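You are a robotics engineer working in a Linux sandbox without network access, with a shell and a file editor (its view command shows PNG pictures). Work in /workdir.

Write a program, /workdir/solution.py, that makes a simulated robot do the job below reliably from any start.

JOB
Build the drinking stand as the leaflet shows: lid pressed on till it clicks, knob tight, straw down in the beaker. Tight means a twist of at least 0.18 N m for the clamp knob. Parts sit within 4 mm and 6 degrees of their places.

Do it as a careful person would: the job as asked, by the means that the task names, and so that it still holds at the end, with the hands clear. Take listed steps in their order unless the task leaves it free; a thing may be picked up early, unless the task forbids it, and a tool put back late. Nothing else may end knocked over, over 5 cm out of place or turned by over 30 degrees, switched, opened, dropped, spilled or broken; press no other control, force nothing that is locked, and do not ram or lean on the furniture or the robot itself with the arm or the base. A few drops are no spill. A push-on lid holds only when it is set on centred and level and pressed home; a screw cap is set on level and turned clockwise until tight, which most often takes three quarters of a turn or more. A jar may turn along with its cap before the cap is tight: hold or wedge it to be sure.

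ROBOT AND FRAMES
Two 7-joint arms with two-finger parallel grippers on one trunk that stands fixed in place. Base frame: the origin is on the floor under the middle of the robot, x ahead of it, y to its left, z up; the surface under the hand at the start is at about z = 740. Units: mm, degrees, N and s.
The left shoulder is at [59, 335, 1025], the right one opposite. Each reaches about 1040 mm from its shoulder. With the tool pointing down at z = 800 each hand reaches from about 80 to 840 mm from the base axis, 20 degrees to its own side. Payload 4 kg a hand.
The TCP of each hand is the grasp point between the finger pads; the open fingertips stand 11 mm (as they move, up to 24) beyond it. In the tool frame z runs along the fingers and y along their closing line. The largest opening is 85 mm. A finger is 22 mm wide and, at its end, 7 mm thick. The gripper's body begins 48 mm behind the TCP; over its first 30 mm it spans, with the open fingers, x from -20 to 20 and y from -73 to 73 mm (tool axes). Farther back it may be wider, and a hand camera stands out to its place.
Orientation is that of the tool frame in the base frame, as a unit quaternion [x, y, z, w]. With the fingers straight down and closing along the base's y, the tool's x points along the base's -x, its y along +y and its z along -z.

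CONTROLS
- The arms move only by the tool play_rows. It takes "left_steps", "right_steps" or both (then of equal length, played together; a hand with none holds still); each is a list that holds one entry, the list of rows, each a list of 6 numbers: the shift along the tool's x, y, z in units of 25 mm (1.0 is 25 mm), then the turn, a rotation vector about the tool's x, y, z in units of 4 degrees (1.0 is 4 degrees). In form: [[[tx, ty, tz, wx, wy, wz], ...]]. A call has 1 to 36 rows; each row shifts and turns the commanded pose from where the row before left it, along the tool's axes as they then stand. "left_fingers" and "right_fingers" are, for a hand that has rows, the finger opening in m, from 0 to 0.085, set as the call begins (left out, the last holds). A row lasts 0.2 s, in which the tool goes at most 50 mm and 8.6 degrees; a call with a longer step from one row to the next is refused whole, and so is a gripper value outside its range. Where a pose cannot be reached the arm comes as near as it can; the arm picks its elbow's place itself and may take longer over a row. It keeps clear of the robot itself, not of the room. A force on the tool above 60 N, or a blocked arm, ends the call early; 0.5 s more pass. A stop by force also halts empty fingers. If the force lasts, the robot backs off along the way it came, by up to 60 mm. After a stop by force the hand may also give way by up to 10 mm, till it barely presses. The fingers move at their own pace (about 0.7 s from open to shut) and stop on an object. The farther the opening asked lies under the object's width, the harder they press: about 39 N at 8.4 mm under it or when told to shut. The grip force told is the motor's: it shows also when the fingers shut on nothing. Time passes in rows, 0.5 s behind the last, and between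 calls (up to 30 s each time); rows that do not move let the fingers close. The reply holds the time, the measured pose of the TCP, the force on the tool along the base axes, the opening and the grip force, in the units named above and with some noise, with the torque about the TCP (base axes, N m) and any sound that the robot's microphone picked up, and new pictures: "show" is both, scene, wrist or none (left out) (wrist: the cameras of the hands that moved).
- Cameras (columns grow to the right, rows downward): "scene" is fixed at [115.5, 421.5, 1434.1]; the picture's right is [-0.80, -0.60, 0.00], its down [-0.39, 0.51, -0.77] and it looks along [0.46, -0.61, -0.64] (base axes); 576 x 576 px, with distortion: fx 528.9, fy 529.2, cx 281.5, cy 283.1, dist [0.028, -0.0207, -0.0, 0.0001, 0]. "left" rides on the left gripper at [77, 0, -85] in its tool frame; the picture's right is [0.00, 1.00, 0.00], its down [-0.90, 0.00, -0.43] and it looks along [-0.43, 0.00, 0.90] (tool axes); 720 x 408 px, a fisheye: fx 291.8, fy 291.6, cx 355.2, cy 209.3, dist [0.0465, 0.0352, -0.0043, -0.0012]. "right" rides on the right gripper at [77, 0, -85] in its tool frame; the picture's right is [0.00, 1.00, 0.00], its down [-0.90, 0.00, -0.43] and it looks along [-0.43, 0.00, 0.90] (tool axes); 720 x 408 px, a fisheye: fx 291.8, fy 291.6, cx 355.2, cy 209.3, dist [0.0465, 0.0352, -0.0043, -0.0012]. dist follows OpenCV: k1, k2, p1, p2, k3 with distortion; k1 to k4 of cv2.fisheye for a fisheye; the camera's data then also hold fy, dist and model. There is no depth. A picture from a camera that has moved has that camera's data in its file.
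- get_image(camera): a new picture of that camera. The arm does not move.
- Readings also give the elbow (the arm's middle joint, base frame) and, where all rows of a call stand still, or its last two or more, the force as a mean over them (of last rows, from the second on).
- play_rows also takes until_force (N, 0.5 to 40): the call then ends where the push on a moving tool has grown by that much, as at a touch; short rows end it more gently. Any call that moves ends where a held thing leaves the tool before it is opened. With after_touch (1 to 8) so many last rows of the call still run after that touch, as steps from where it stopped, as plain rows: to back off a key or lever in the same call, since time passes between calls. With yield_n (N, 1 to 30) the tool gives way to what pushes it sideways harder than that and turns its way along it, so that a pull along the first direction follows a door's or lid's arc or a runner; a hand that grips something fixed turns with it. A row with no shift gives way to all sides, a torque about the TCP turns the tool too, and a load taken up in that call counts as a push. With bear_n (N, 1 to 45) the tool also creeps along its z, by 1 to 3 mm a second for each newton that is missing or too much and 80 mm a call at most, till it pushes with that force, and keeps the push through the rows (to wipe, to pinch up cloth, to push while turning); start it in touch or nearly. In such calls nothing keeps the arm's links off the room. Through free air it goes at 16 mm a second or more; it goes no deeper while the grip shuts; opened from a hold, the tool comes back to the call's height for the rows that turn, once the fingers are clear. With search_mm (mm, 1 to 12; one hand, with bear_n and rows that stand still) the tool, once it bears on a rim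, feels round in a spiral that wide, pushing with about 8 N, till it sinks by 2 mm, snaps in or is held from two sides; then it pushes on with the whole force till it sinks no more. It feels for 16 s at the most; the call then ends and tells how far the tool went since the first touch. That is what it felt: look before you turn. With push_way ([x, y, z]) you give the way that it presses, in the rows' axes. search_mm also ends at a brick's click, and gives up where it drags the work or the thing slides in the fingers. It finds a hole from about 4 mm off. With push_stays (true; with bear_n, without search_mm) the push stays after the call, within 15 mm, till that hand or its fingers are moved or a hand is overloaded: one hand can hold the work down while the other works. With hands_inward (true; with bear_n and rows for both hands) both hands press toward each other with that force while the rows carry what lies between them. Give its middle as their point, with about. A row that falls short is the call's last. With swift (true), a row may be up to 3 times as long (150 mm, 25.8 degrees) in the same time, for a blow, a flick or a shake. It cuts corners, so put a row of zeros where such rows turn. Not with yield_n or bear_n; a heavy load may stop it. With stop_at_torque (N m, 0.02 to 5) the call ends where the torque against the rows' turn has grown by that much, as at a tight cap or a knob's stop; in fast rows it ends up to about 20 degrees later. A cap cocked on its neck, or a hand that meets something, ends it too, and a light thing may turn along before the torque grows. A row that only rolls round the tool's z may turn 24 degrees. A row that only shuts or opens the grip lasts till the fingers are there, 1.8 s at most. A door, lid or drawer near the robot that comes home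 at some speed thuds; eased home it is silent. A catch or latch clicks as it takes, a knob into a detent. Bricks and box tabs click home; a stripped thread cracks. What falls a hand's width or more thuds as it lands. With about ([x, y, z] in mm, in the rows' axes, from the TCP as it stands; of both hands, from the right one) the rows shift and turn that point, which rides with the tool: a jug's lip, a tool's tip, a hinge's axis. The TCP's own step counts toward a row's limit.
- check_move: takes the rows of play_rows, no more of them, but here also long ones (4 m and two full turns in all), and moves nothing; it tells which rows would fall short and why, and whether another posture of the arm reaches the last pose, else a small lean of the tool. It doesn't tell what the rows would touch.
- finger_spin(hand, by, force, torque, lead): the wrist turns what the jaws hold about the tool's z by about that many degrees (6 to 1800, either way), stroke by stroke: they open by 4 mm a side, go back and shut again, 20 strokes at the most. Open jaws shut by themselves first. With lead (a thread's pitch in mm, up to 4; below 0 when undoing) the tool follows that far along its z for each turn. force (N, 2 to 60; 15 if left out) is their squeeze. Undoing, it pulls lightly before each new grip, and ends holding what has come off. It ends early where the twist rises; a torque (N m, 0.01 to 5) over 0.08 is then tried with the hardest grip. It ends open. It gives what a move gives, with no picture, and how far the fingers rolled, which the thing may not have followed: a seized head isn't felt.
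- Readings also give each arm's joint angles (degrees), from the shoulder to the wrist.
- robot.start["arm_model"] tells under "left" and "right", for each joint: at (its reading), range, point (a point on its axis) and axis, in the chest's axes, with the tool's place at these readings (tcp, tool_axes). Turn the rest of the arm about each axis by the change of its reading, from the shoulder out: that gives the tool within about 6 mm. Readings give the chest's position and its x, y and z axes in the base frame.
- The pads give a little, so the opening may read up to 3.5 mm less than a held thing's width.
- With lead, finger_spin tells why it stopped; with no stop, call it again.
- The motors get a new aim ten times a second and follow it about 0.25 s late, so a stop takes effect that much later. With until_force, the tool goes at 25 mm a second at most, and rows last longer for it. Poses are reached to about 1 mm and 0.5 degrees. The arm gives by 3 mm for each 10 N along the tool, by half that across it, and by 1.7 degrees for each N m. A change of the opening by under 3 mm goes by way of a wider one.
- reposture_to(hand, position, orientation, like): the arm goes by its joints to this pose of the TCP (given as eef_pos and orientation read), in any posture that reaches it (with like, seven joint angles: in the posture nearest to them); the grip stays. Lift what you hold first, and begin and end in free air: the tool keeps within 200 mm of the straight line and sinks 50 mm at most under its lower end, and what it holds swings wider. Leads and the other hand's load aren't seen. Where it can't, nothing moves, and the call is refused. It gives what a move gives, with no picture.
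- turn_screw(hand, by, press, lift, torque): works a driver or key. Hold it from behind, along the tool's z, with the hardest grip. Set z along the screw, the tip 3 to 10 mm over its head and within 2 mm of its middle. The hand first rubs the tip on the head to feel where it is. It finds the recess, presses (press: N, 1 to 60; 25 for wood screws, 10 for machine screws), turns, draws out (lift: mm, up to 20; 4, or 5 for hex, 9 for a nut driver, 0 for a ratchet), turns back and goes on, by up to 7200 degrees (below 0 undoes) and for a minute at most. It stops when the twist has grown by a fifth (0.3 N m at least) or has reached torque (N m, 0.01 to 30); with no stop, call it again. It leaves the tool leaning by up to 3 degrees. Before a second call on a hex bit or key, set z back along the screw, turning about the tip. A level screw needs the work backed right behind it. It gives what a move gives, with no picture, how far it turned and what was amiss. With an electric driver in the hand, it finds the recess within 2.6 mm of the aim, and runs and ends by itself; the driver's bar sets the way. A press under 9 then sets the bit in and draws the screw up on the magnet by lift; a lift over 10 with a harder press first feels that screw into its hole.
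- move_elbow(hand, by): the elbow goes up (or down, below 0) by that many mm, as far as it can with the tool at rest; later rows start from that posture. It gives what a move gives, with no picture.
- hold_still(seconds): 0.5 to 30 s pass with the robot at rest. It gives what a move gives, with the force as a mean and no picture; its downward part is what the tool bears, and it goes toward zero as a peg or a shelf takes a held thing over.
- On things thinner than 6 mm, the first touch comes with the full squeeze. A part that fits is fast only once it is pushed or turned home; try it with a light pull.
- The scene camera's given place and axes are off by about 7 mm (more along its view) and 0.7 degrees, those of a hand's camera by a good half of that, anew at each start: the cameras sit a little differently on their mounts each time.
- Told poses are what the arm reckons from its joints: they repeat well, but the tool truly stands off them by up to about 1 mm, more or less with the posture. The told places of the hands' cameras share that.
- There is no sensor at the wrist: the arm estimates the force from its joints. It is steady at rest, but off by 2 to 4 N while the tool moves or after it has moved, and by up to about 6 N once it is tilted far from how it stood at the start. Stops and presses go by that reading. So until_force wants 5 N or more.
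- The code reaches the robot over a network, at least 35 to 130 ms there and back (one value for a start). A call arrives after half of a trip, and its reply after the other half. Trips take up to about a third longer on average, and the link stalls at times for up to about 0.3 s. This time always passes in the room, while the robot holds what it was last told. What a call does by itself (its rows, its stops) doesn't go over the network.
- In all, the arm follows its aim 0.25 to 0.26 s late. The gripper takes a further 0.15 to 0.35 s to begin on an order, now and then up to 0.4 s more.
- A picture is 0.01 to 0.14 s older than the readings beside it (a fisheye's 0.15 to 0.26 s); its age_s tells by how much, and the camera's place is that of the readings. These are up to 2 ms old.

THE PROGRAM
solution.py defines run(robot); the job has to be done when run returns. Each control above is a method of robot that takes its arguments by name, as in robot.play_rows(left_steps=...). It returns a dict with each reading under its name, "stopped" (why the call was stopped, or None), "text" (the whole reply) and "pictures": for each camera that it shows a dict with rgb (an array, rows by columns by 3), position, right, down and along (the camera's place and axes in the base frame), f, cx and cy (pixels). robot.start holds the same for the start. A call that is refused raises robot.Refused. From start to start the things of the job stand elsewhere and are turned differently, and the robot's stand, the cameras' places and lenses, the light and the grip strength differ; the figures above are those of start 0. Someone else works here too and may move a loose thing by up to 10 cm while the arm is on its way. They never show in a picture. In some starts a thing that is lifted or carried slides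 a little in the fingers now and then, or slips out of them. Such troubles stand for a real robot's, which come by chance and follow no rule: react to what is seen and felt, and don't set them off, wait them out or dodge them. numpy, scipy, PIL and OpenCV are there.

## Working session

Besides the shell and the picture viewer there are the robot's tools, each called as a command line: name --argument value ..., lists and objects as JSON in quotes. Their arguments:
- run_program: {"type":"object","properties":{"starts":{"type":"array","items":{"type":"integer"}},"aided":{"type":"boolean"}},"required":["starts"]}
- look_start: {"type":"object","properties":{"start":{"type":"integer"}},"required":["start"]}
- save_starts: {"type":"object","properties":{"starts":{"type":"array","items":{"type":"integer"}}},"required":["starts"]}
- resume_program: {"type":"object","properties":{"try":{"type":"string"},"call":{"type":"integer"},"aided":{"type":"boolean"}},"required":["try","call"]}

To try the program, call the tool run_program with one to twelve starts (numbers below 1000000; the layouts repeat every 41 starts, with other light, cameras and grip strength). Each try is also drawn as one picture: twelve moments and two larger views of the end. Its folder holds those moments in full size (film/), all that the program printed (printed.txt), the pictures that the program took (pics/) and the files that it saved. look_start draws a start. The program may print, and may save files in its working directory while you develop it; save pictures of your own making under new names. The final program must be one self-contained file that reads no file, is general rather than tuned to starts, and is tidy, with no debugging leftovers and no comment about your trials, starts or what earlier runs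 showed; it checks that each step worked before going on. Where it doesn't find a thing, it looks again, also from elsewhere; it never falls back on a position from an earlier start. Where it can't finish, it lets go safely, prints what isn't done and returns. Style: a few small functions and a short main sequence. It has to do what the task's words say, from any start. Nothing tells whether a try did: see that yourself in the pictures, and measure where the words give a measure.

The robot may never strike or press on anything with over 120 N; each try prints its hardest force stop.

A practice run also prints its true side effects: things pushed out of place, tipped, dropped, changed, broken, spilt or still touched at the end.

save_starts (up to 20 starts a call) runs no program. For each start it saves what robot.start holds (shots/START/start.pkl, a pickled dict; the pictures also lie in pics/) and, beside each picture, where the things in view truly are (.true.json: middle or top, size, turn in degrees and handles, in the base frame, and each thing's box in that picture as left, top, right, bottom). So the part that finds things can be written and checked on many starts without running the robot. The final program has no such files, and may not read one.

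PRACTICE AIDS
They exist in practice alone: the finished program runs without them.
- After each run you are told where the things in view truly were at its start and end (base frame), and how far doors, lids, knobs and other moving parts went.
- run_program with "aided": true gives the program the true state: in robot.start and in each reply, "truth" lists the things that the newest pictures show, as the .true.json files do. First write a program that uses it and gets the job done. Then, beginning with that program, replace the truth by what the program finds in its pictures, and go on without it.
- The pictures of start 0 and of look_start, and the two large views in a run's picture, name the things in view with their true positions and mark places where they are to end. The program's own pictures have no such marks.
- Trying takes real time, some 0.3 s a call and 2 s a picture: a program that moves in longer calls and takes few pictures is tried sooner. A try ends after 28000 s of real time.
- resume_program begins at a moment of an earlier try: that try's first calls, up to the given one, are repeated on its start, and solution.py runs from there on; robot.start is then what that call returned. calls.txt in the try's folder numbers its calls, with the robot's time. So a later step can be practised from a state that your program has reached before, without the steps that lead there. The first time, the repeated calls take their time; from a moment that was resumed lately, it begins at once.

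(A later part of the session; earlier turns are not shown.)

View /workdir/runs/002_start1/pics/000_scene.png

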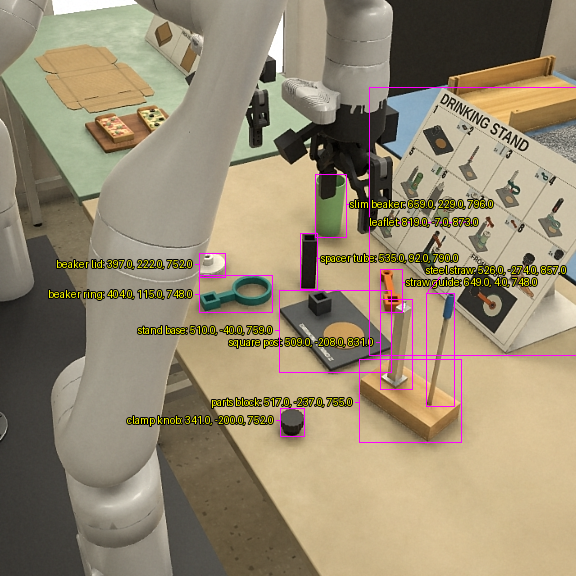

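```bash
cd /workdir; cat > tab.py <<'E'
import json,glob,pickle,sys
import numpy as np
def truth(s):
    T={}
    for f in glob.glob(f'shots/{s}/pics/*.true.json'):
        for t in json.load(open(f))['things']: T[t['name']]=t
    return T
if __name__=='__main__':
  names=['stand base','parts block','square post','steel straw','beaker ring','spacer tube','straw guide','clamp knob','slim beaker','beaker lid','leaflet']
  for n in names:
    print(n)
    for s in range(20):
        T=truth(s)
        if n in T: t=T[n]; print('  ',s,t['centre'],t['size'],t['yaw'],t['tilt'],t['foot_top_z'], {k:v for k,v in t.items() if k not in('name','centre','size','yaw','tilt','foot_top_z','box')} or '')
  al=set()
  for s in range(20):
    al|=set(truth(s))
    d=pickle.load(open(f'shots/{s}/start.pkl','rb'))
    print(s,d['left_eef_pos'],d['right_eef_pos'],d['pictures']['scene']['position'],d['pictures']['scene']['f'],d['pictures']['left']['f'],d['pictures']['right']['f'],d['chest position'])
  print(al)
E
python3 tab.py
```

```text
stand base
   0 [560.0, -140.0, 759.0] [170.0, 120.0, 38.0] -90.0 0 [740.0, 778.0] 
   1 [510.0, -40.0, 759.0] [170.0, 120.0, 38.0] -90.0 0 [740.0, 778.0] 
   2 [510.0, -140.0, 759.0] [170.0, 120.0, 38.0] -90.0 0 [740.0, 778.0] 
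   3 [510.0, -140.0, 759.0] [170.0, 120.0, 38.0] -90.0 0 [740.0, 778.0] 
   4 [610.0, -190.0, 759.0] [170.0, 120.0, 38.0] -90.0 0 [740.0, 778.0] 
   5 [560.0, -40.0, 759.0] [170.0, 120.0, 38.0] -90.0 0 [740.0, 778.0] 
   6 [560.0, -90.0, 759.0] [170.0, 120.0, 38.0] -90.0 0 [740.0, 778.0] 
   7 [660.0, -190.0, 759.0] [170.0, 120.0, 38.0] -90.0 0 [740.0, 778.0] 
   8 [560.0, -40.0, 759.0] [170.0, 120.0, 38.0] -90.0 0 [740.0, 778.0] 
   9 [660.0, -190.0, 759.0] [170.0, 120.0, 38.0] -90.0 0 [740.0, 778.0] 
   10 [510.0, -40.0, 759.0] [170.0, 120.0, 38.0] -90.0 0 [740.0, 778.0] 
   11 [510.0, -90.0, 759.0] [170.0, 120.0, 38.0] -90.0 0 [740.0, 778.0] 
   12 [610.0, 10.0, 759.0] [170.0, 120.0, 38.0] -90.0 0 [740.0, 778.0] 
   13 [610.0, -90.0, 759.0] [170.0, 120.0, 38.0] -90.0 0 [740.0, 778.0] 
   14 [560.0, -140.0, 759.0] [170.0, 120.0, 38.0] -90.0 0 [740.0, 778.0] 
   15 [560.0, 10.0, 759.0] [170.0, 120.0, 38.0] -90.0 0 [740.0, 778.0] 
   16 [610.0, -190.0, 759.0] [170.0, 120.0, 38.0] -90.0 0 [740.0, 778.0] 
   17 [460.0, -140.0, 759.0] [170.0, 120.0, 38.0] -90.0 0 [740.0, 778.0] 
   18 [510.0, 10.0, 759.0] [170.0, 120.0, 38.0] -90.0 0 [740.0, 778.0] 
   19 [560.0, -140.0, 759.0] [170.0, 120.0, 38.0] -90.0 0 [740.0, 778.0] 
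parts block
   0 [515.0, -321.0, 755.0] [130.0, 70.0, 30.0] -66.0 0 [740.0, 770.0] 
   1 [517.0, -237.0, 755.0] [130.0, 70.0, 30.0] -75.0 0 [740.0, 770.0] 
   2 [599.0, -392.0, 755.0] [130.0, 70.0, 30.0] -60.0 0 [740.0, 770.0] 
   3 [530.0, -347.0, 755.0] [130.0, 70.0, 30.0] -67.0 0 [740.0, 770.0] 
   4 [672.0, -396.0, 755.0] [130.0, 70.0, 30.0] -113.0 0 [740.0, 770.0] 
   5 [633.0, -224.0, 755.0] [130.0, 70.0, 30.0] -115.0 0 [740.0, 770.0] 
   6 [629.0, -306.0, 755.0] [130.0, 70.0, 30.0] -61.0 0 [740.0, 770.0] 
   7 [701.0, -373.0, 755.0] [130.0, 70.0, 30.0] -85.0 0 [740.0, 770.0] 
   8 [697.0, -292.0, 755.0] [130.0, 70.0, 30.0] -113.0 0 [740.0, 770.0] 
   9 [678.0, -407.0, 755.0] [130.0, 70.0, 30.0] -91.0 0 [740.0, 770.0] 
   10 [577.0, -267.0, 755.0] [130.0, 70.0, 30.0] -88.0 0 [740.0, 770.0] 
   11 [535.0, -284.0, 755.0] [130.0, 70.0, 30.0] -56.0 0 [740.0, 770.0] 
   12 [702.0, -276.0, 755.0] [130.0, 70.0, 30.0] -96.0 0 [740.0, 770.0] 
   13 [728.0, -257.0, 755.0] [130.0, 70.0, 30.0] -95.0 0 [740.0, 770.0] 
   14 [683.0, -418.0, 755.0] [130.0, 70.0, 30.0] -55.0 0 [740.0, 770.0] 
   15 [479.0, -250.0, 755.0] [130.0, 70.0, 30.0] -87.0 0 [740.0, 770.0] 
   16 [698.0, -480.0, 755.0] [130.0, 70.0, 30.0] -106.0 0 [740.0, 770.0] 
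   17 [605.0, -396.0, 755.0] [130.0, 70.0, 30.0] -115.0 0 [740.0, 770.0] 
   18 [521.0, -236.0, 755.0] [130.0, 70.0, 30.0] -67.0 0 [740.0, 770.0] 
   19 [549.0, -445.0, 755.0] [130.0, 70.0, 30.0] -68.0 0 [740.0, 770.0] 
square post
   0 [503.0, -294.0, 831.0] [28.0, 28.0, 173.0] -66.0 0 [745.0, 918.0] 
   1 [509.0, -208.0, 831.0] [28.0, 28.0, 173.0] -75.0 0 [745.0, 918.0] 
   2 [584.0, -366.0, 831.0] [28.0, 28.0, 173.0] -60.0 0 [745.0, 918.0] 
   3 [518.0, -320.0, 831.0] [28.0, 28.0, 173.0] -67.0 0 [745.0, 918.0] 
   4 [684.0, -369.0, 831.0] [28.0, 28.0, 173.0] -113.0 0 [745.0, 918.0] 
   5 [645.0, -197.0, 831.0] [28.0, 28.0, 173.0] -115.0 0 [745.0, 918.0] 
   6 [615.0, -280.0, 831.0] [28.0, 28.0, 173.0] -61.0 0 [745.0, 918.0] 
   7 [698.0, -343.0, 831.0] [28.0, 28.0, 173.0] -85.0 0 [745.0, 918.0] 
   8 [709.0, -264.0, 831.0] [28.0, 28.0, 173.0] -113.0 0 [745.0, 918.0] 
   9 [679.0, -377.0, 831.0] [28.0, 28.0, 173.0] -91.0 0 [745.0, 918.0] 
   10 [575.0, -237.0, 831.0] [28.0, 28.0, 173.0] -88.0 0 [745.0, 918.0] 
   11 [518.0, -259.0, 831.0] [28.0, 28.0, 173.0] -56.0 0 [745.0, 918.0] 
   12 [705.0, -246.0, 831.0] [28.0, 28.0, 173.0] -96.0 0 [745.0, 918.0] 
   13 [731.0, -228.0, 831.0] [28.0, 28.0, 173.0] -95.0 0 [745.0, 918.0] 
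   14 [665.0, -393.0, 831.0] [28.0, 28.0, 173.0] -55.0 0 [745.0, 918.0] 
   15 [478.0, -220.0, 831.0] [28.0, 28.0, 173.0] -87.0 0 [745.0, 918.0] 
   16 [707.0, -451.0, 831.0] [28.0, 28.0, 173.0] -106.0 0 [745.0, 918.0] 
   17 [618.0, -368.0, 831.0] [28.0, 28.0, 173.0] -115.0 0 [745.0, 918.0] 
   18 [509.0, -208.0, 831.0] [28.0, 28.0, 173.0] -67.0 0 [745.0, 918.0] 
   19 [538.0, -418.0, 831.0] [28.0, 28.0, 173.0] -68.0 0 [745.0, 918.0] 
steel straw
   0 [530.0, -356.0, 857.0] [11.0, 11.0, 225.0] -66.0 2 [744.0, 969.0] 
   1 [526.0, -274.0, 857.0] [11.0, 11.0, 225.0] -75.0 2 [744.0, 969.0] 
   2 [617.0, -426.0, 857.0] [11.0, 11.0, 225.0] -60.0 2 [744.0, 969.0] 
   3 [544.0, -383.0, 857.0] [11.0, 11.0, 225.0] -67.0 2 [744.0, 969.0] 
   4 [656.0, -431.0, 857.0] [11.0, 11.0, 225.0] -113.0 2 [744.0, 969.0] 
   5 [616.0, -258.0, 857.0] [11.0, 11.0, 225.0] -115.0 2 [744.0, 969.0] 
   6 [647.0, -340.0, 857.0] [11.0, 11.0, 225.0] -61.0 2 [744.0, 969.0] 
   7 [703.0, -411.0, 857.0] [11.0, 11.0, 225.0] -85.0 2 [744.0, 969.0] 
   8 [681.0, -326.0, 857.0] [11.0, 11.0, 225.0] -113.0 2 [744.0, 969.0] 
   9 [677.0, -445.0, 857.0] [11.0, 11.0, 225.0] -91.0 2 [744.0, 969.0] 
   10 [577.0, -305.0, 857.0] [11.0, 11.0, 225.0] -88.0 2 [744.0, 969.0] 
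   11 [555.0, -316.0, 857.0] [11.0, 11.0, 225.0] -56.0 2 [744.0, 969.0] 
   12 [697.0, -314.0, 857.0] [11.0, 11.0, 225.0] -96.0 2 [744.0, 969.0] 
   13 [724.0, -295.0, 857.0] [11.0, 11.0, 225.0] -95.0 2 [744.0, 969.0] 
   14 [704.0, -450.0, 857.0] [11.0, 11.0, 225.0] -55.0 2 [744.0, 969.0] 
   15 [481.0, -288.0, 857.0] [11.0, 11.0, 225.0] -87.0 2 [744.0, 969.0] 
   16 [686.0, -516.0, 857.0] [11.0, 11.0, 225.0] -106.0 2 [744.0, 969.0] 
   17 [588.0, -430.0, 857.0] [11.0, 11.0, 225.0] -115.0 2 [744.0, 969.0] 
   18 [535.0, -271.0, 857.0] [11.0, 11.0, 225.0] -67.0 2 [744.0, 969.0] 
   19 [562.0, -481.0, 857.0] [11.0, 11.0, 225.0] -68.0 2 [744.0, 969.0] 
beaker ring
   0 [421.0, 22.0, 748.0] [127.0, 69.0, 16.0] 82.0 0 [740.0, 756.0] 
   1 [404.0, 115.0, 748.0] [127.0, 69.0, 16.0] -4.0 0 [740.0, 756.0] 
   2 [362.0, 50.0, 748.0] [127.0, 69.0, 16.0] -21.0 0 [740.0, 756.0] 
   3 [369.0, 9.0, 748.0] [127.0, 69.0, 16.0] -127.0 0 [740.0, 756.0] 
   4 [613.0, 107.0, 748.0] [127.0, 69.0, 16.0] -153.0 0 [740.0, 756.0] 
   5 [419.0, 144.0, 748.0] [127.0, 69.0, 16.0] 11.0 0 [740.0, 756.0] 
   6 [707.0, 167.0, 748.0] [127.0, 69.0, 16.0] 29.0 0 [740.0, 756.0] 
   7 [530.0, 62.0, 748.0] [127.0, 69.0, 16.0] 89.0 0 [740.0, 756.0] 
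   8 [401.0, 78.0, 748.0] [127.0, 69.0, 16.0] 75.0 0 [740.0, 756.0] 
   9 [523.0, 39.0, 748.0] [127.0, 69.0, 16.0] 66.0 0 [740.0, 756.0] 
   10 [359.0, 135.0, 748.0] [127.0, 69.0, 16.0] -28.0 0 [740.0, 756.0] 
   11 [344.0, -163.0, 748.0] [127.0, 69.0, 16.0] -127.0 0 [740.0, 756.0] 
   12 [538.0, 190.0, 748.0] [127.0, 69.0, 16.0] 87.0 0 [740.0, 756.0] 
   13 [578.0, 315.0, 748.0] [127.0, 69.0, 16.0] -35.0 0 [740.0, 756.0] 
   14 [429.0, 138.0, 748.0] [127.0, 69.0, 16.0] -168.0 0 [740.0, 756.0] 
   15 [468.0, 239.0, 748.0] [127.0, 69.0, 16.0] -60.0 0 [740.0, 756.0] 
   16 [481.0, -18.0, 748.0] [127.0, 69.0, 16.0] -85.0 0 [740.0, 756.0] 
   17 [362.0, 119.0, 748.0] [127.0, 69.0, 16.0] 0.0 0 [740.0, 756.0] 
   18 [333.0, 121.0, 748.0] [127.0, 69.0, 16.0] -163.0 0 [740.0, 756.0] 
   19 [467.0, 93.0, 748.0] [127.0, 69.0, 16.0] 9.0 0 [740.0, 756.0] 
spacer tube
   0 [593.0, 42.0, 790.0] [25.0, 25.0, 100.0] -64.0 0 [740.0, 840.0] 
   1 [535.0, 92.0, 790.0] [25.0, 25.0, 100.0] -117.0 0 [740.0, 840.0] 
   2 [540.0, 14.0, 790.0] [25.0, 25.0, 100.0] -88.0 0 [740.0, 840.0] 
   3 [470.0, 57.0, 790.0] [25.0, 25.0, 100.0] -108.0 0 [740.0, 840.0] 
   4 [592.0, -73.0, 790.0] [25.0, 25.0, 100.0] -91.0 0 [740.0, 840.0] 
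   5 [536.0, 126.0, 790.0] [25.0, 25.0, 100.0] -105.0 0 [740.0, 840.0] 
   6 [549.0, 68.0, 790.0] [25.0, 25.0, 100.0] -125.0 0 [740.0, 840.0] 
   7 [630.0, 52.0, 790.0] [25.0, 25.0, 100.0] -106.0 0 [740.0, 840.0] 
   8 [571.0, 99.0, 790.0] [25.0, 25.0, 100.0] -62.0 0 [740.0, 840.0] 
   9 [721.0, -34.0, 790.0] [25.0, 25.0, 100.0] -59.0 0 [740.0, 840.0] 
   10 [551.0, 181.0, 790.0] [25.0, 25.0, 100.0] -55.0 0 [740.0, 840.0] 
   11 [543.0, 73.0, 790.0] [25.0, 25.0, 100.0] -85.0 0 [740.0, 840.0] 
   12 [746.0, 180.0, 790.0] [25.0, 25.0, 100.0] -104.0 0 [740.0, 840.0] 
   13 [596.0, 57.0, 790.0] [25.0, 25.0, 100.0] -52.0 0 [740.0, 840.0] 
   14 [562.0, 57.0, 790.0] [25.0, 25.0, 100.0] -75.0 0 [740.0, 840.0] 
   15 [642.0, 178.0, 790.0] [25.0, 25.0, 100.0] -120.0 0 [740.0, 840.0] 
   16 [700.0, 34.0, 790.0] [25.0, 25.0, 100.0] -69.0 0 [740.0, 840.0] 
   17 [540.0, 13.0, 790.0] [25.0, 25.0, 100.0] -75.0 0 [740.0, 840.0] 
   18 [632.0, 203.0, 790.0] [25.0, 25.0, 100.0] -107.0 0 [740.0, 840.0] 
   19 [647.0, -13.0, 790.0] [25.0, 25.0, 100.0] -94.0 0 [740.0, 840.0] 
straw guide
   0 [693.0, -42.0, 748.0] [103.0, 29.0, 16.0] 100.0 0 [740.0, 756.0] 
   1 [649.0, 4.0, 748.0] [103.0, 29.0, 16.0] 63.0 0 [740.0, 756.0] 
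   2 [338.0, -205.0, 748.0] [103.0, 29.0, 16.0] -50.0 0 [740.0, 756.0] 
   3 [363.0, -159.0, 748.0] [103.0, 29.0, 16.0] 21.0 0 [740.0, 756.0] 
   4 [468.0, -318.0, 748.0] [103.0, 29.0, 16.0] -180.0 0 [740.0, 756.0] 
   5 [392.0, -341.0, 748.0] [103.0, 29.0, 16.0] 32.0 0 [740.0, 756.0] 
   6 [418.0, -229.0, 748.0] [103.0, 29.0, 16.0] -4.0 0 [740.0, 756.0] 
   7 [554.0, -406.0, 748.0] [103.0, 29.0, 16.0] 54.0 0 [740.0, 756.0] 
   8 [568.0, -255.0, 748.0] [103.0, 29.0, 16.0] -145.0 0 [740.0, 756.0] 
   9 [504.0, -269.0, 748.0] [103.0, 29.0, 16.0] -179.0 0 [740.0, 756.0] 
   10 [340.0, -270.0, 748.0] [103.0, 29.0, 16.0] -100.0 0 [740.0, 756.0] 
   11 [432.0, -529.0, 748.0] [103.0, 29.0, 16.0] 47.0 0 [740.0, 756.0] 
   12 [463.0, -15.0, 748.0] [103.0, 29.0, 16.0] -145.0 0 [740.0, 756.0] 
   13 [460.0, -522.0, 748.0] [103.0, 29.0, 16.0] -9.0 0 [740.0, 756.0] 
   14 [558.0, -333.0, 748.0] [103.0, 29.0, 16.0] 115.0 0 [740.0, 756.0] 
   15 [354.0, 153.0, 748.0] [103.0, 29.0, 16.0] 85.0 0 [740.0, 756.0] 
   16 [541.0, -470.0, 748.0] [103.0, 29.0, 16.0] -126.0 0 [740.0, 756.0] 
   17 [325.0, -393.0, 748.0] [103.0, 29.0, 16.0] 161.0 0 [740.0, 756.0] 
   18 [656.0, -213.0, 748.0] [103.0, 29.0, 16.0] -45.0 0 [740.0, 756.0] 
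   19 [699.0, -459.0, 748.0] [103.0, 29.0, 16.0] -12.0 0 [740.0, 756.0] 
clamp knob
   0 [411.0, -212.0, 752.0] [34.0, 34.0, 25.0] -178.0 0 [740.0, 765.0] 
   1 [341.0, -200.0, 752.0] [34.0, 34.0, 25.0] 67.0 0 [740.0, 765.0] 
   2 [352.0, -589.0, 752.0] [34.0, 34.0, 25.0] -35.0 0 [740.0, 765.0] 
   3 [384.0, -592.0, 752.0] [34.0, 34.0, 25.0] 67.0 0 [740.0, 765.0] 
   4 [406.0, -554.0, 752.0] [34.0, 34.0, 25.0] 174.0 0 [740.0, 765.0] 
   5 [419.0, -196.0, 752.0] [34.0, 34.0, 25.0] 25.0 0 [740.0, 765.0] 
   6 [397.0, -330.0, 752.0] [34.0, 34.0, 25.0] 58.0 0 [740.0, 765.0] 
   7 [601.0, -492.0, 752.0] [34.0, 34.0, 25.0] 95.0 0 [740.0, 765.0] 
   8 [387.0, -295.0, 752.0] [34.0, 34.0, 25.0] -154.0 0 [740.0, 765.0] 
   9 [666.0, -599.0, 752.0] [34.0, 34.0, 25.0] -116.0 0 [740.0, 765.0] 
   10 [501.0, -240.0, 752.0] [34.0, 34.0, 25.0] -175.0 0 [740.0, 765.0] 
   11 [623.0, -399.0, 752.0] [34.0, 34.0, 25.0] -166.0 0 [740.0, 765.0] 
   12 [423.0, -378.0, 752.0] [34.0, 34.0, 25.0] -113.0 0 [740.0, 765.0] 
   13 [557.0, -539.0, 752.0] [34.0, 34.0, 25.0] -131.0 0 [740.0, 765.0] 
   14 [362.0, -288.0, 752.0] [34.0, 34.0, 25.0] -4.0 0 [740.0, 765.0] 
   15 [513.0, -414.0, 752.0] [34.0, 34.0, 25.0] 148.0 0 [740.0, 765.0] 
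   16 [576.0, -570.0, 752.0] [34.0, 34.0, 25.0] -37.0 0 [740.0, 765.0] 
   17 [435.0, -281.0, 752.0] [34.0, 34.0, 25.0] -154.0 0 [740.0, 765.0] 
   18 [345.0, -158.0, 752.0] [34.0, 34.0, 25.0] 6.0 0 [740.0, 765.0] 
   19 [378.0, -227.0, 752.0] [34.0, 34.0, 25.0] -5.0 0 [740.0, 765.0] 
slim beaker
   0 [595.0, 109.0, 796.0] [58.0, 58.0, 112.0] 5.0 0 [740.0, 852.0] 
   1 [659.0, 229.0, 796.0] [58.0, 58.0, 112.0] 79.0 0 [740.0, 852.0] 
   2 [396.0, 291.0, 796.0] [58.0, 58.0, 112.0] -158.0 0 [740.0, 852.0] 
   3 [331.0, 142.0, 796.0] [58.0, 58.0, 112.0] -114.0 0 [740.0, 852.0] 
   4 [753.0, 142.0, 796.0] [58.0, 58.0, 112.0] 144.0 0 [740.0, 852.0] 
   5 [594.0, 333.0, 796.0] [58.0, 58.0, 112.0] -131.0 0 [740.0, 852.0] 
   6 [675.0, -14.0, 796.0] [58.0, 58.0, 112.0] 118.0 0 [740.0, 852.0] 
   7 [499.0, 207.0, 796.0] [58.0, 58.0, 112.0] -39.0 0 [740.0, 852.0] 
   8 [607.0, 226.0, 796.0] [58.0, 58.0, 112.0] 175.0 0 [740.0, 852.0] 
   9 [647.0, -21.0, 796.0] [58.0, 58.0, 112.0] 24.0 0 [740.0, 852.0] 
   10 [500.0, 108.0, 796.0] [58.0, 58.0, 112.0] 123.0 0 [740.0, 852.0] 
   11 [355.0, 61.0, 796.0] [58.0, 58.0, 112.0] 85.0 0 [740.0, 852.0] 
   12 [635.0, 321.0, 796.0] [58.0, 58.0, 112.0] -1.0 0 [740.0, 852.0] 
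   13 [429.0, 145.0, 796.0] [58.0, 58.0, 112.0] 117.0 0 [740.0, 852.0] 
   14 [547.0, 293.0, 796.0] [58.0, 58.0, 112.0] 72.0 0 [740.0, 852.0] 
   15 [689.0, 92.0, 796.0] [58.0, 58.0, 112.0] 70.0 0 [740.0, 852.0] 
   16 [762.0, -48.0, 796.0] [58.0, 58.0, 112.0] -143.0 0 [740.0, 852.0] 
   17 [293.0, 235.0, 796.0] [58.0, 58.0, 112.0] 173.0 0 [740.0, 852.0] 
   18 [651.0, 83.0, 796.0] [58.0, 58.0, 112.0] -107.0 0 [740.0, 852.0] 
   19 [383.0, -136.0, 796.0] [58.0, 58.0, 112.0] 60.0 0 [740.0, 852.0] 
beaker lid
   0 [525.0, 200.0, 752.0] [64.0, 64.0, 25.0] 89.0 0 [740.0, 765.0] 
   1 [397.0, 222.0, 752.0] [64.0, 64.0, 25.0] 66.0 0 [740.0, 765.0] 
   2 [374.0, 191.0, 752.0] [64.0, 64.0, 25.0] -106.0 0 [740.0, 765.0] 
   3 [601.0, 102.0, 752.0] [64.0, 64.0, 25.0] -92.0 0 [740.0, 765.0] 
   4 [488.0, -25.0, 752.0] [64.0, 64.0, 25.0] -151.0 0 [740.0, 765.0] 
   5 [482.0, 262.0, 752.0] [64.0, 64.0, 25.0] -125.0 0 [740.0, 765.0] 
   6 [396.0, 333.0, 752.0] [64.0, 64.0, 25.0] -81.0 0 [740.0, 765.0] 
   7 [741.0, 161.0, 752.0] [64.0, 64.0, 25.0] 27.0 0 [740.0, 765.0] 
   8 [450.0, 309.0, 752.0] [64.0, 64.0, 25.0] -163.0 0 [740.0, 765.0] 
   9 [505.0, 184.0, 752.0] [64.0, 64.0, 25.0] -18.0 0 [740.0, 765.0] 
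   10 [447.0, 254.0, 752.0] [64.0, 64.0, 25.0] 25.0 0 [740.0, 765.0] 
   11 [362.0, 199.0, 752.0] [64.0, 64.0, 25.0] -173.0 0 [740.0, 765.0] 
   12 [399.0, 186.0, 752.0] [64.0, 64.0, 25.0] -75.0 0 [740.0, 765.0] 
   13 [593.0, 161.0, 752.0] [64.0, 64.0, 25.0] -159.0 0 [740.0, 765.0] 
   14 [704.0, 43.0, 752.0] [64.0, 64.0, 25.0] 39.0 0 [740.0, 765.0] 
   15 [579.0, 421.0, 752.0] [64.0, 64.0, 25.0] 7.0 0 [740.0, 765.0] 
   16 [675.0, 177.0, 752.0] [64.0, 64.0, 25.0] -19.0 0 [740.0, 765.0] 
   17 [364.0, 23.0, 752.0] [64.0, 64.0, 25.0] -85.0 0 [740.0, 765.0] 
   18 [489.0, 216.0, 752.0] [64.0, 64.0, 25.0] -143.0 0 [740.0, 765.0] 
   19 [641.0, 120.0, 752.0] [64.0, 64.0, 25.0] -95.0 0 [740.0, 765.0] 
leaflet
   1 [819.0, -7.0, 873.0] [420.0, 193.0, 265.0] -91.0 0 [740.0, 1005.0] 
   2 [829.0, -207.0, 873.0] [420.0, 193.0, 265.0] -85.0 0 [740.0, 1005.0] 
   3 [783.0, -191.0, 873.0] [420.0, 193.0, 265.0] -89.0 0 [740.0, 1005.0] 
   8 [806.0, 47.0, 873.0] [420.0, 193.0, 265.0] -100.0 0 [740.0, 1005.0] 
   10 [765.0, -52.0, 873.0] [420.0, 193.0, 265.0] -93.0 0 [740.0, 1005.0] 
   11 [764.0, -49.0, 873.0] [420.0, 193.0, 265.0] -99.0 0 [740.0, 1005.0] 
   13 [912.0, -16.0, 873.0] [420.0, 193.0, 265.0] -96.0 0 [740.0, 1005.0] 
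   17 [757.0, -33.0, 873.0] [420.0, 193.0, 265.0] -100.0 0 [740.0, 1005.0] 
   18 [821.0, 117.0, 873.0] [420.0, 193.0, 265.0] -87.0 0 [740.0, 1005.0] 
0 [511.4, 184.0, 1044.8] [500.5, -323.6, 1020.3] [ 115.5  421.5 1434.1] 528.9 291.8 291.8 [-0.1, -0.0, 1025.0]
1 [485.7, 244.2, 985.6] [425.7, -174.7, 1072.9] [ -49.  -868.8 1564.7] 777.3 291.8 291.8 [-0.0, -0.1, 1024.8]
2 [527.8, 129.5, 1030.8] [545.1, -418.6, 1001.9] [ -64.8  274.9 1625.9] 604.1 291.8 291.8 [0.0, 0.0, 1024.7]
3 [443.3, 119.6, 1061.0] [459.2, -291.2, 1027.8] [-149.4  345.8 1357.1] 638.3 291.8 291.8 [0.1, 0.1, 1024.8]
4 [543.5, 10.0, 1072.2] [424.4, -461.3, 1067.7] [  68.8 -984.1 1819. ] 777.3 291.8 291.8 [0.1, -0.1, 1024.9]
5 [429.2, 165.6, 1071.2] [468.5, -275.9, 1034.4] [ 538.9  734.2 1444.3] 532.0 291.8 291.8 [0.0, 0.0, 1024.8]
6 [509.4, 188.5, 1033.4] [417.3, -192.8, 1088.4] [ 408.  -571.7 1610.1] 519.0 291.8 291.8 [0.2, -0.0, 1024.8]
7 [457.3, 48.7, 995.2] [475.7, -366.4, 1069.4] [  77.1  976.9 1992.7] 777.3 291.8 291.8 [0.0, 0.1, 1024.7]
8 [499.1, 215.3, 1034.5] [523.4, -291.5, 1012.5] [-486.3 -878.4 1912.1] 777.3 291.8 291.8 [-0.1, -0.2, 1024.7]
9 [374.6, 33.6, 1030.6] [469.4, -273.5, 1007.7] [ 221.2 -962.5 1408.8] 691.0 291.8 291.8 [0.0, -0.0, 1024.7]
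10 [499.8, 213.6, 1059.7] [485.0, -245.1, 1057.8] [  72.9 -375.2 1600.9] 564.0 291.8 291.8 [-0.1, 0.1, 1024.9]
11 [373.3, 49.4, 1040.7] [502.7, -350.5, 1020.8] [ 296.4  596.1 1473.1] 640.2 291.8 291.8 [-0.0, 0.0, 1024.8]
12 [501.1, 210.3, 1054.5] [428.2, -167.3, 1060.9] [ -59.6 -476.7 1915.9] 677.9 291.8 291.8 [0.3, -0.0, 1024.6]
13 [528.4, 127.2, 1001.0] [540.3, -416.8, 1030.3] [  48.5 -792.6 1381.6] 644.7 291.8 291.8 [0.2, 0.1, 1024.8]
14 [453.9, 74.3, 1054.7] [559.3, -513.3, 996.0] [ 352.3  513.4 1520.5] 525.1 291.8 291.8 [0.0, -0.0, 1024.7]
15 [461.8, 286.5, 1088.1] [527.9, -125.8, 1007.6] [ 254.6  759.8 1483.5] 569.3 291.8 291.8 [-0.0, 0.0, 1024.8]
16 [448.6, 99.9, 1066.0] [503.6, -373.8, 981.2] [ 260.8 -349.  2128. ] 777.3 291.8 291.8 [0.0, 0.1, 1024.9]
17 [542.8, 27.8, 1065.8] [507.0, -488.5, 1066.2] [ 290.6  634.2 1354.1] 623.1 291.8 291.8 [-0.1, 0.1, 1024.7]
18 [517.6, 166.0, 1021.4] [437.7, -139.0, 1048.9] [ 264.9 -644.  1399.5] 654.1 291.8 291.8 [-0.2, 0.2, 1024.7]
19 [458.2, 37.0, 985.4] [534.9, -462.9, 1037.5] [ 359.9 -157.4 1736.1] 542.0 291.8 291.8 [-0.1, -0.1, 1024.9]
{'square post', 'parts block', 'straw guide', 'beaker lid', 'steel straw', 'beaker ring', 'clamp knob', 'stand base', 'leaflet', 'spacer tube', 'slim beaker'}
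```

```bash
cd /workdir; python3 -c "
import pickle,numpy as np,cv2
from PIL import Image
ims=[pickle.load(open(f'shots/{s}/start.pkl','rb'))['pictures']['scene']['rgb'] for s in range(12)]
Image.fromarray(np.vstack([np.hstack(ims[i*4:i*4+4]) for i in range(3)])).save('pics/m1.png')
import scipy; print(np.__version__,cv2.__version__,scipy.__version__)
"
```

```text
2.3.5 4.12.0 1.16.1
```

View /workdir/pics/m1.png

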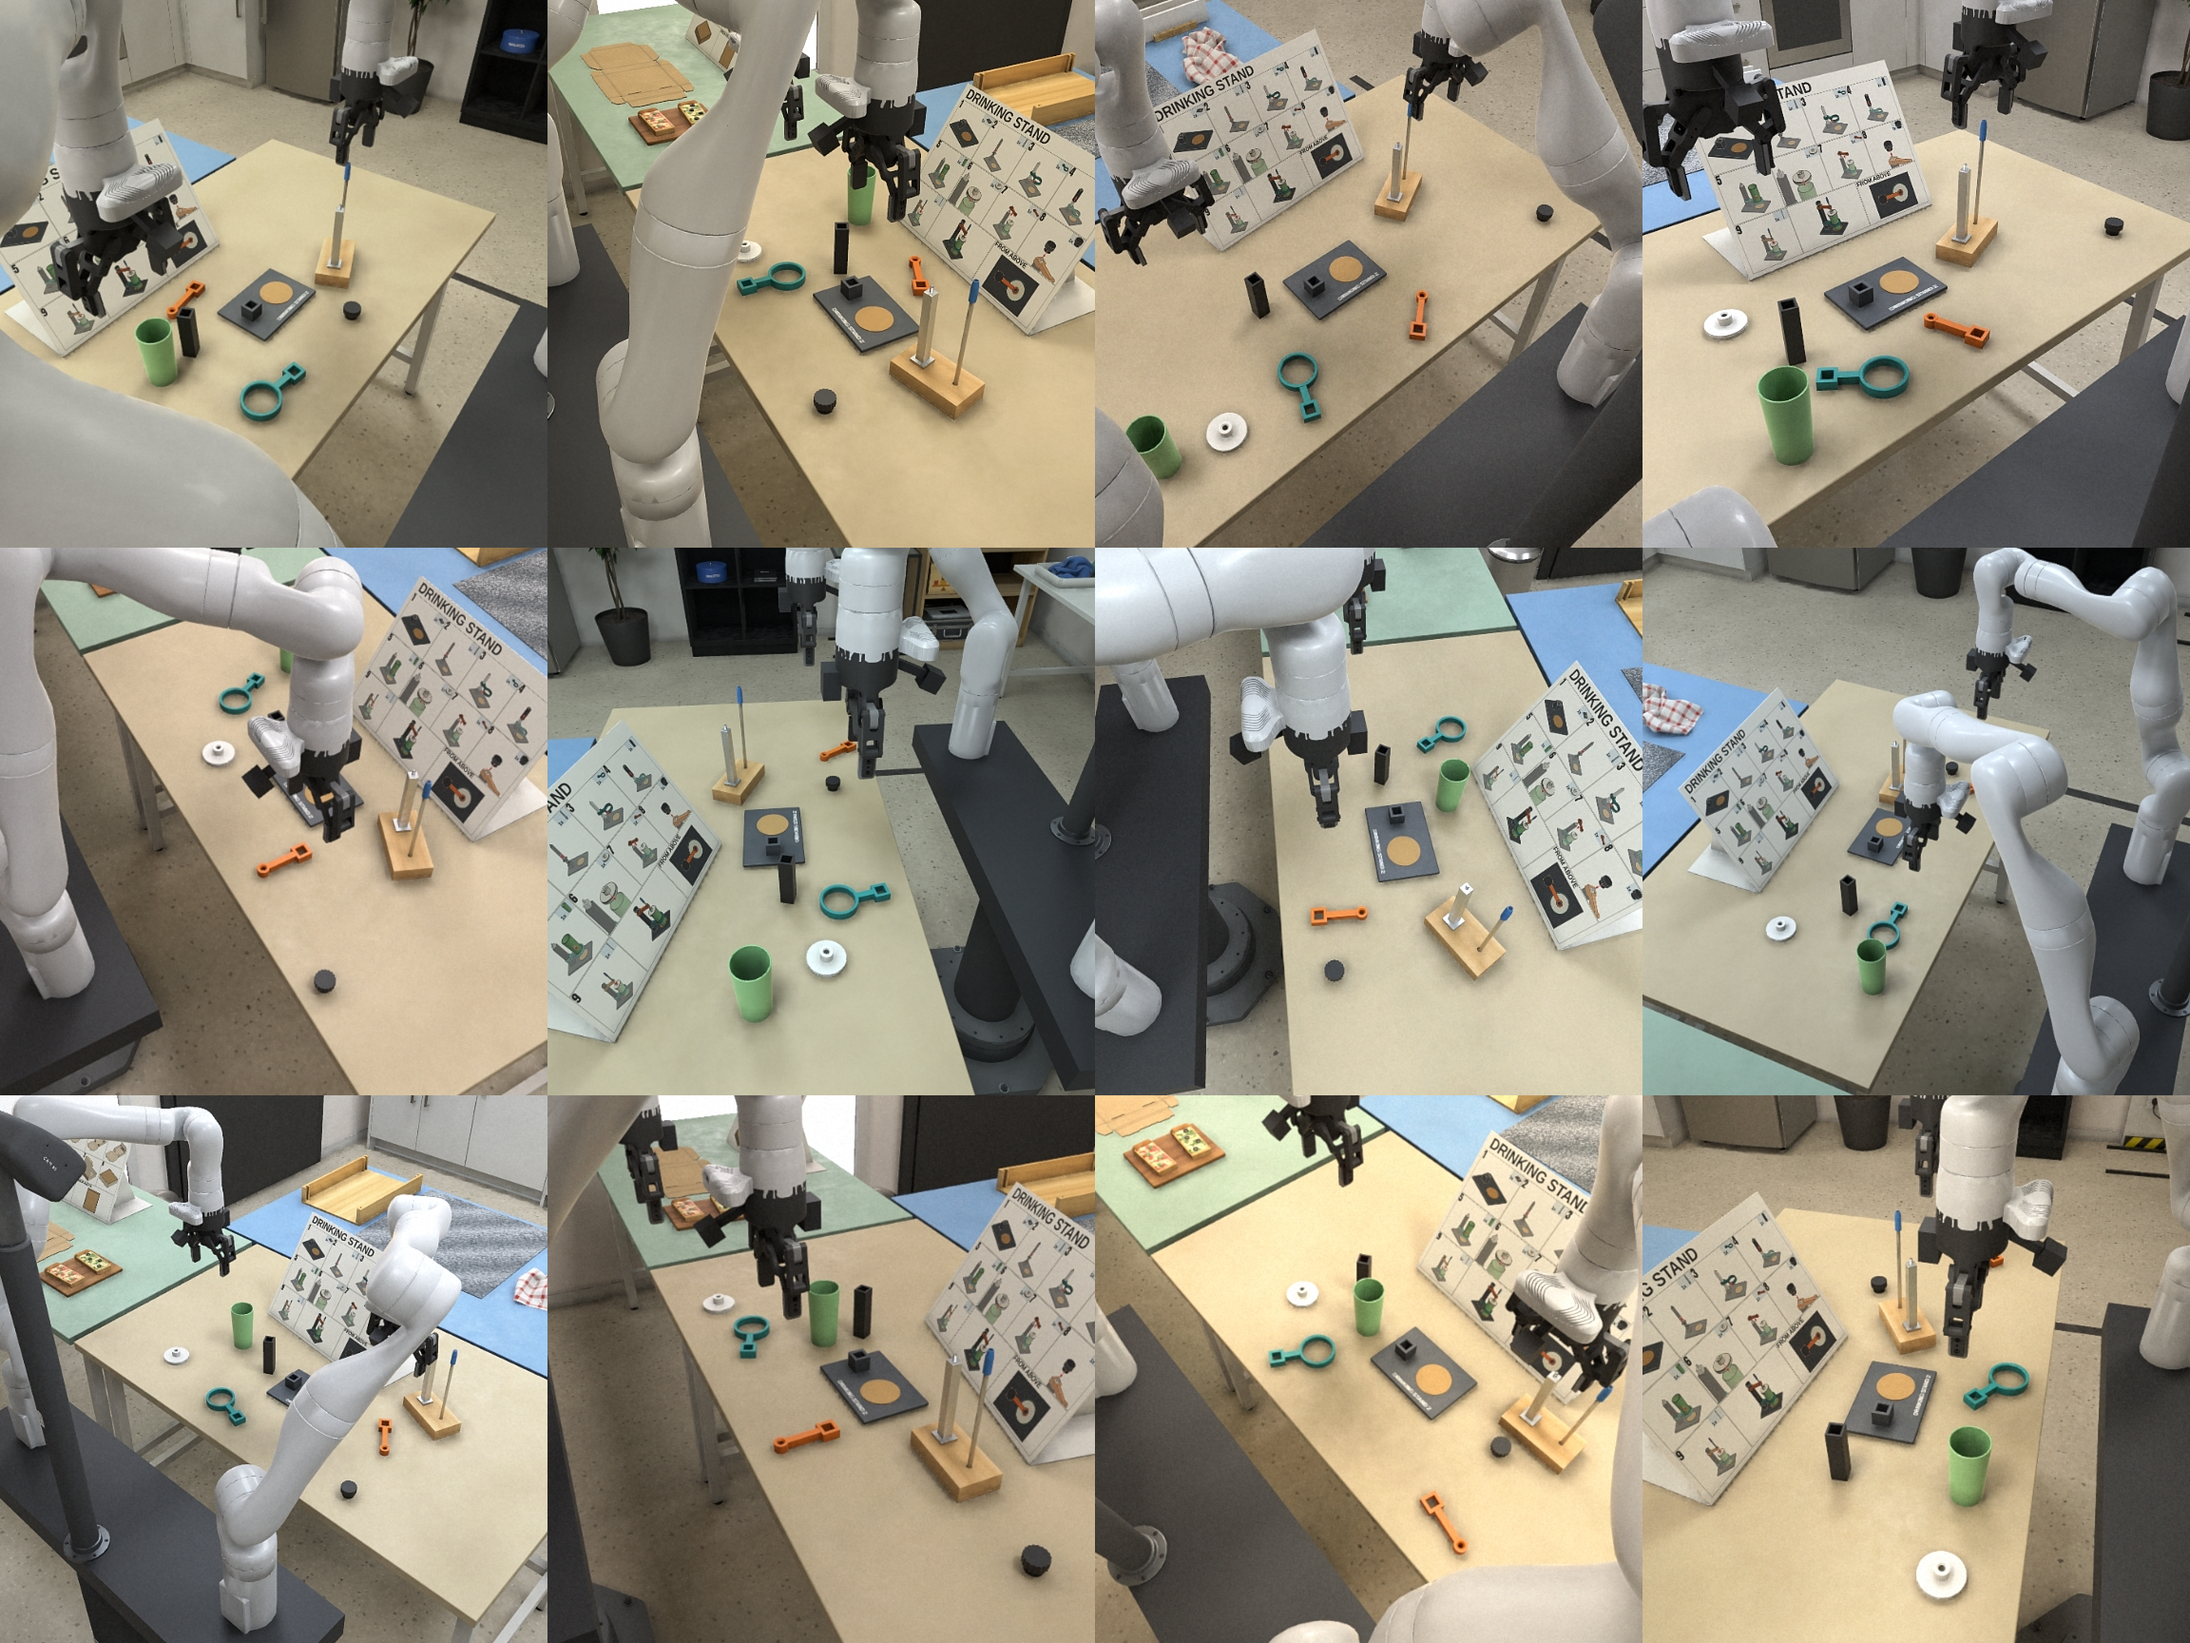

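```bash
cd /workdir; mkdir -p dev; cat > dev/base0.py <<'E'
import numpy as np, cv2
from scipy.spatial.transform import Rotation as Rot
def rz(a): return Rot.from_euler('z',a,degrees=True).as_matrix()
def ry(a): return Rot.from_euler('y',a,degrees=True).as_matrix()
def rx(a): return Rot.from_euler('x',a,degrees=True).as_matrix()
DOWN=np.diag([-1.,1.,-1.])
class Arm:
    def __init__(s,robot,side):
        s.r=robot; s.side=side; s.last=robot.start
    def pose(s):
        return np.array(s.last[s.side+'_eef_pos'],float), Rot.from_quat(s.last[s.side+'_orientation']).as_matrix()
    def rows(s,p,R,step=40,turn=7):
        p0,R0=s.pose(); rv=Rot.from_matrix(R0.T@R).as_rotvec()
        n=max(1,int(np.ceil(max(np.linalg.norm(p-p0)/step,np.degrees(np.linalg.norm(rv))/turn))))
        out=[]
        for i in range(n):
            Ri=R0@Rot.from_rotvec(rv*i/n).as_matrix()
            out.append([*(Ri.T@(p-p0)/n/25),*(np.degrees(rv)/n/4)])
        return [[float(x) for x in r] for r in out]
    def play(s,rows,fingers=None,**k):
        a={s.side+'_steps':[rows]}
        if fingers is not None: a[s.side+'_fingers']=fingers/1000
        s.last=s.r.play_rows(**a,**k); return s.last
    def go(s,p,R,step=40,turn=7,**k):
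        p=np.array(p,float); rows=s.rows(p,R,step,turn)
        for i in range(0,len(rows),36): s.play(rows[i:i+36],**k)
        q,Q=s.pose(); print(s.side,'go',p.round(1),'err',(q-p).round(1),np.degrees(Rot.from_matrix(Q@R.T).as_rotvec()).round(1),s.last['stopped'],s.last[s.side+'_joint angles'],s.last[s.side+'_wrist_force'],s.last['clock'])
        return s.last
    def look(s):
        return s.r.get_image(camera=s.side)
E
cat dev/base0.py > solution.py; cat >> solution.py <<'E'
CAM=np.array([77.,0,-85])
def run(robot):
    L=Arm(robot,'left'); R=Arm(robot,'right')
    print(robot.start['text'])
    L.go([400,400,1100],DOWN)
    Rt=ry(-38)@DOWN
    for z,x in ((1040,655),(950,610)):
      for y in (-150,-50,50,150):
        R.go(np.array([x,y,z])-Rt@CAM,Rt)
        r=R.look()
    print(r['text']); print(r.keys()); print(R.last['text'])
E
```

```text
(no output)
```

run_program --starts '[1]' --aided true

```text
start 1: the program ran to its end; ended at 19 s after 17 calls; force stops 0; side effects: none; picture: runs/003_start1/film.png
truly, at the start (base frame, mm): square post middle [509.0, -208.0, 831.0], turned -75.0 degrees; beaker ring middle [404.0, 115.0, 748.0], turned -4.0 degrees; spacer tube middle [535.0, 92.0, 790.0], turned -117.0 degrees; slim beaker middle [659.0, 229.0, 796.0], turned 79.0 degrees; straw guide middle [649.0, 4.0, 748.0], turned 63.0 degrees; steel straw middle [526.0, -274.0, 857.0], turned -75.0 degrees; beaker lid middle [397.0, 222.0, 752.0], turned 66.0 degrees; clamp knob middle [341.0, -200.0, 752.0], turned 67.0 degrees; parts block middle [517.0, -237.0, 755.0], turned -75.0 degrees; stand base middle [510.0, -40.0, 759.0], turned -90.0 degrees; leaflet middle [819.0, -7.0, 873.0], turned -91.0 degrees
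truly, at the end (base frame, mm): square post middle [509.0, -208.0, 831.0], turned -75.0 degrees; beaker ring middle [404.0, 115.0, 748.0], turned -4.0 degrees; spacer tube middle [535.0, 92.0, 790.0], turned -117.0 degrees; slim beaker middle [659.0, 229.0, 796.0], turned 79.0 degrees; straw guide middle [649.0, 4.0, 748.0], turned 63.0 degrees; steel straw middle [526.0, -274.0, 857.0], turned -75.0 degrees; beaker lid middle [397.0, 222.0, 752.0], turned 66.0 degrees; clamp knob middle [341.0, -200.0, 752.0], turned 67.0 degrees; leaflet middle [819.0, -7.0, 873.0], turned -91.0 degrees; stand base middle [510.0, -40.0, 759.0], turned -90.0 degrees
]
right_eef_pos: [425.7, -174.7, 1072.9]
right_orientation: [0.001, 1.0, 0.001, 0.001]
right_wrist_force: [0.0, 0.0, 0.0]
right_ft_torque: [0.0, 0.0, 0.0]
right_opening: 85.0
right_grip_force: 0.1
right_joint angles: [-11.2, 17.1, -46.0, 86.7, 12.3, 81.3, 144.5]
right_elbow: [176.1, -359.9, 1428.1]
chest position: [-0.0, -0.1, 1024.8]
chest axes: [[1.0, -0.0004, 0.0], [0.0004, 1.0, 0.0], [0.0, 0.0, 1.0]]
left go [ 400.  400. 1100.] err [-0.9  0.   0.1] [-0.2 -0.2 -0.1] None [-71.3, 32.4, -98.3, 90.3, 32.0, 93.9, 154.2] [0.0, -0.7, -0.1] 1.8
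right go [ 768.  -150.  1020.4] err [-0.   0.9 -0.5] [-0.2  0.4  0.2] None [3.8, 40.0, -29.6, 70.5, 47.1, 44.9, 132.7] [0.4, -0.1, 0.2] 4.4
right go [ 768.   -50.  1020.4] err [ 0.5 -2.   1.4] [ 0.1 -0.3  0.1] None [16.0, 44.6, -26.9, 60.9, 49.3, 51.2, 126.8] [-0.4, -0.6, 0.6] 6.5
right go [ 768.    50.  1020.4] err [-0.4  0.9 -1.2] [-0.  -0.2 -0.3] None [28.5, 53.5, -24.9, 42.5, 49.8, 61.5, 126.1] [0.8, -1.4, -0.5] 8.1
right go [ 768.   150.  1020.4] err [ -1.1 -11.4   0.6] [ 0.2 -0.5 -0.2] None [42.1, 71.0, -23.4, 1.1, 48.6, 78.7, 138.8] [0.7, -2.1, -0.3] 10.6
right go [ 723.  -150.   930.4] err [1.1 0.3 0.8] [0.5 0.1 0.3] None [8.9, 38.6, -18.8, 88.8, 57.1, 27.9, 114.3] [0.2, 0.0, -1.1] 13.7
right go [723.  -50.  930.4] err [ 0.1 -1.6 -2.4] [-0.8  0.2 -0.3] None [20.8, 43.8, -18.0, 78.6, 56.7, 37.9, 109.6] [0.5, -1.2, 0.1] 15.1
right go [723.   50.  930.4] err [-0.1  0.5  1.3] [0.4 0.2 0. ] None [29.9, 50.7, -19.2, 63.8, 54.2, 47.4, 110.1] [0.6, -2.2, 0.4] 16.4
right go [723.  150.  930.4] err [-0.3 -0.1  1.1] [ 0.  -0.1  0.3] None [39.5, 61.3, -19.7, 40.7, 52.0, 59.3, 115.4] [-0.9, -0.5, -0.8] 18.6
taken
dict_keys(['stopped', 'text', 'taken', 'truth', 'pictures'])
clock: 18.6
left_eef_pos: [399.5, 399.8, 1099.7]
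left_orientation: [0.0, 1.0, 0.0, 0.0]
left_wrist_force: [-0.4, 1.3, 1.5]
left_ft_torque: [-0.1, 0.0, 0.02]
left_opening: 85.0
left_grip_force: 0.0
left_joint angles: [-70.9, 32.4, -97.9, 90.2, 32.1, 94.1, 154.1]
left_elbow: [120.1, 542.0, 1383.9]
right_eef_pos: [722.7, 149.9, 931.5]
right_orientation: [-0.002, 0.945, 0.001, 0.326]
right_wrist_force: [-0.9, -0.5, -0.8]
right_ft_torque: [0.19, 0.06, 0.06]
right_opening: 85.0
right_grip_force: 0.1
right_joint angles: [39.5, 61.3, -19.7, 40.7, 52.0, 59.3, 115.4]
right_elbow: [348.0, -100.0, 1227.9]
right joints allow a turn about the tool's z of: [310.0, -60.0]
chest position: [-0.0, -0.1, 1024.8]
chest axes: [[1.0, 0.0, 0.0], [0.0, 1.0, 0.0], [0.0, 0.0, 1.0]]
```

```bash
cd /workdir; ls -R runs/003_start1; cat runs/003_start1/calls.txt | cut -c1-300; python3 -c "
import numpy as np,glob
from PIL import Image
fs=sorted(glob.glob('runs/003_start1/pics/*right.png'));print(fs)
ims=[np.array(Image.open(f).convert('RGB'))[::-1,::-1] for f in fs[-8:]]
Image.fromarray(np.vstack([np.hstack([ims[3-i],ims[7-i]]) for i in range(4)])).save('pics/m2.png')
"
```

```text
runs/003_start1:
calls.txt
film
film.png
pics
printed.txt
solution.py

runs/003_start1/film:
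00_0s.png
01_0s.png
02_7s.png
03_7s.png
04_7s.png
05_7s.png
06_14s.png
07_14s.png
08_14s.png
09_14s.png
10_19s.png
11_19s.png

runs/003_start1/pics:
000_left.json
000_left.png
000_right.json
000_right.png
000_scene.json
000_scene.png
003_right.json
003_right.png
006_right.json
006_right.png
008_right.json
008_right.png
010_right.json
010_right.png
013_right.json
013_right.png
015_right.json
015_right.png
017_right.json
017_right.png
019_right.json
019_right.png
1 1.8 s play_rows
2 4.4 s play_rows
3 4.5 s get_image
4 6.5 s play_rows
5 6.7 s get_image
6 8.1 s play_rows
7 8.2 s get_image
8 10.6 s play_rows
9 10.8 s get_image
10 13.7 s play_rows
11 13.8 s get_image
12 15.1 s play_rows
13 15.2 s get_image
14 16.4 s play_rows
15 16.6 s get_image
16 18.6 s play_rows
17 18.7 s get_image
['runs/003_start1/pics/000_right.png', 'runs/003_start1/pics/003_right.png', 'runs/003_start1/pics/006_right.png', 'runs/003_start1/pics/008_right.png', 'runs/003_start1/pics/010_right.png', 'runs/003_start1/pics/013_right.png', 'runs/003_start1/pics/015_right.png', 'runs/003_start1/pics/017_right.png', 'runs/003_start1/pics/019_right.png']
```

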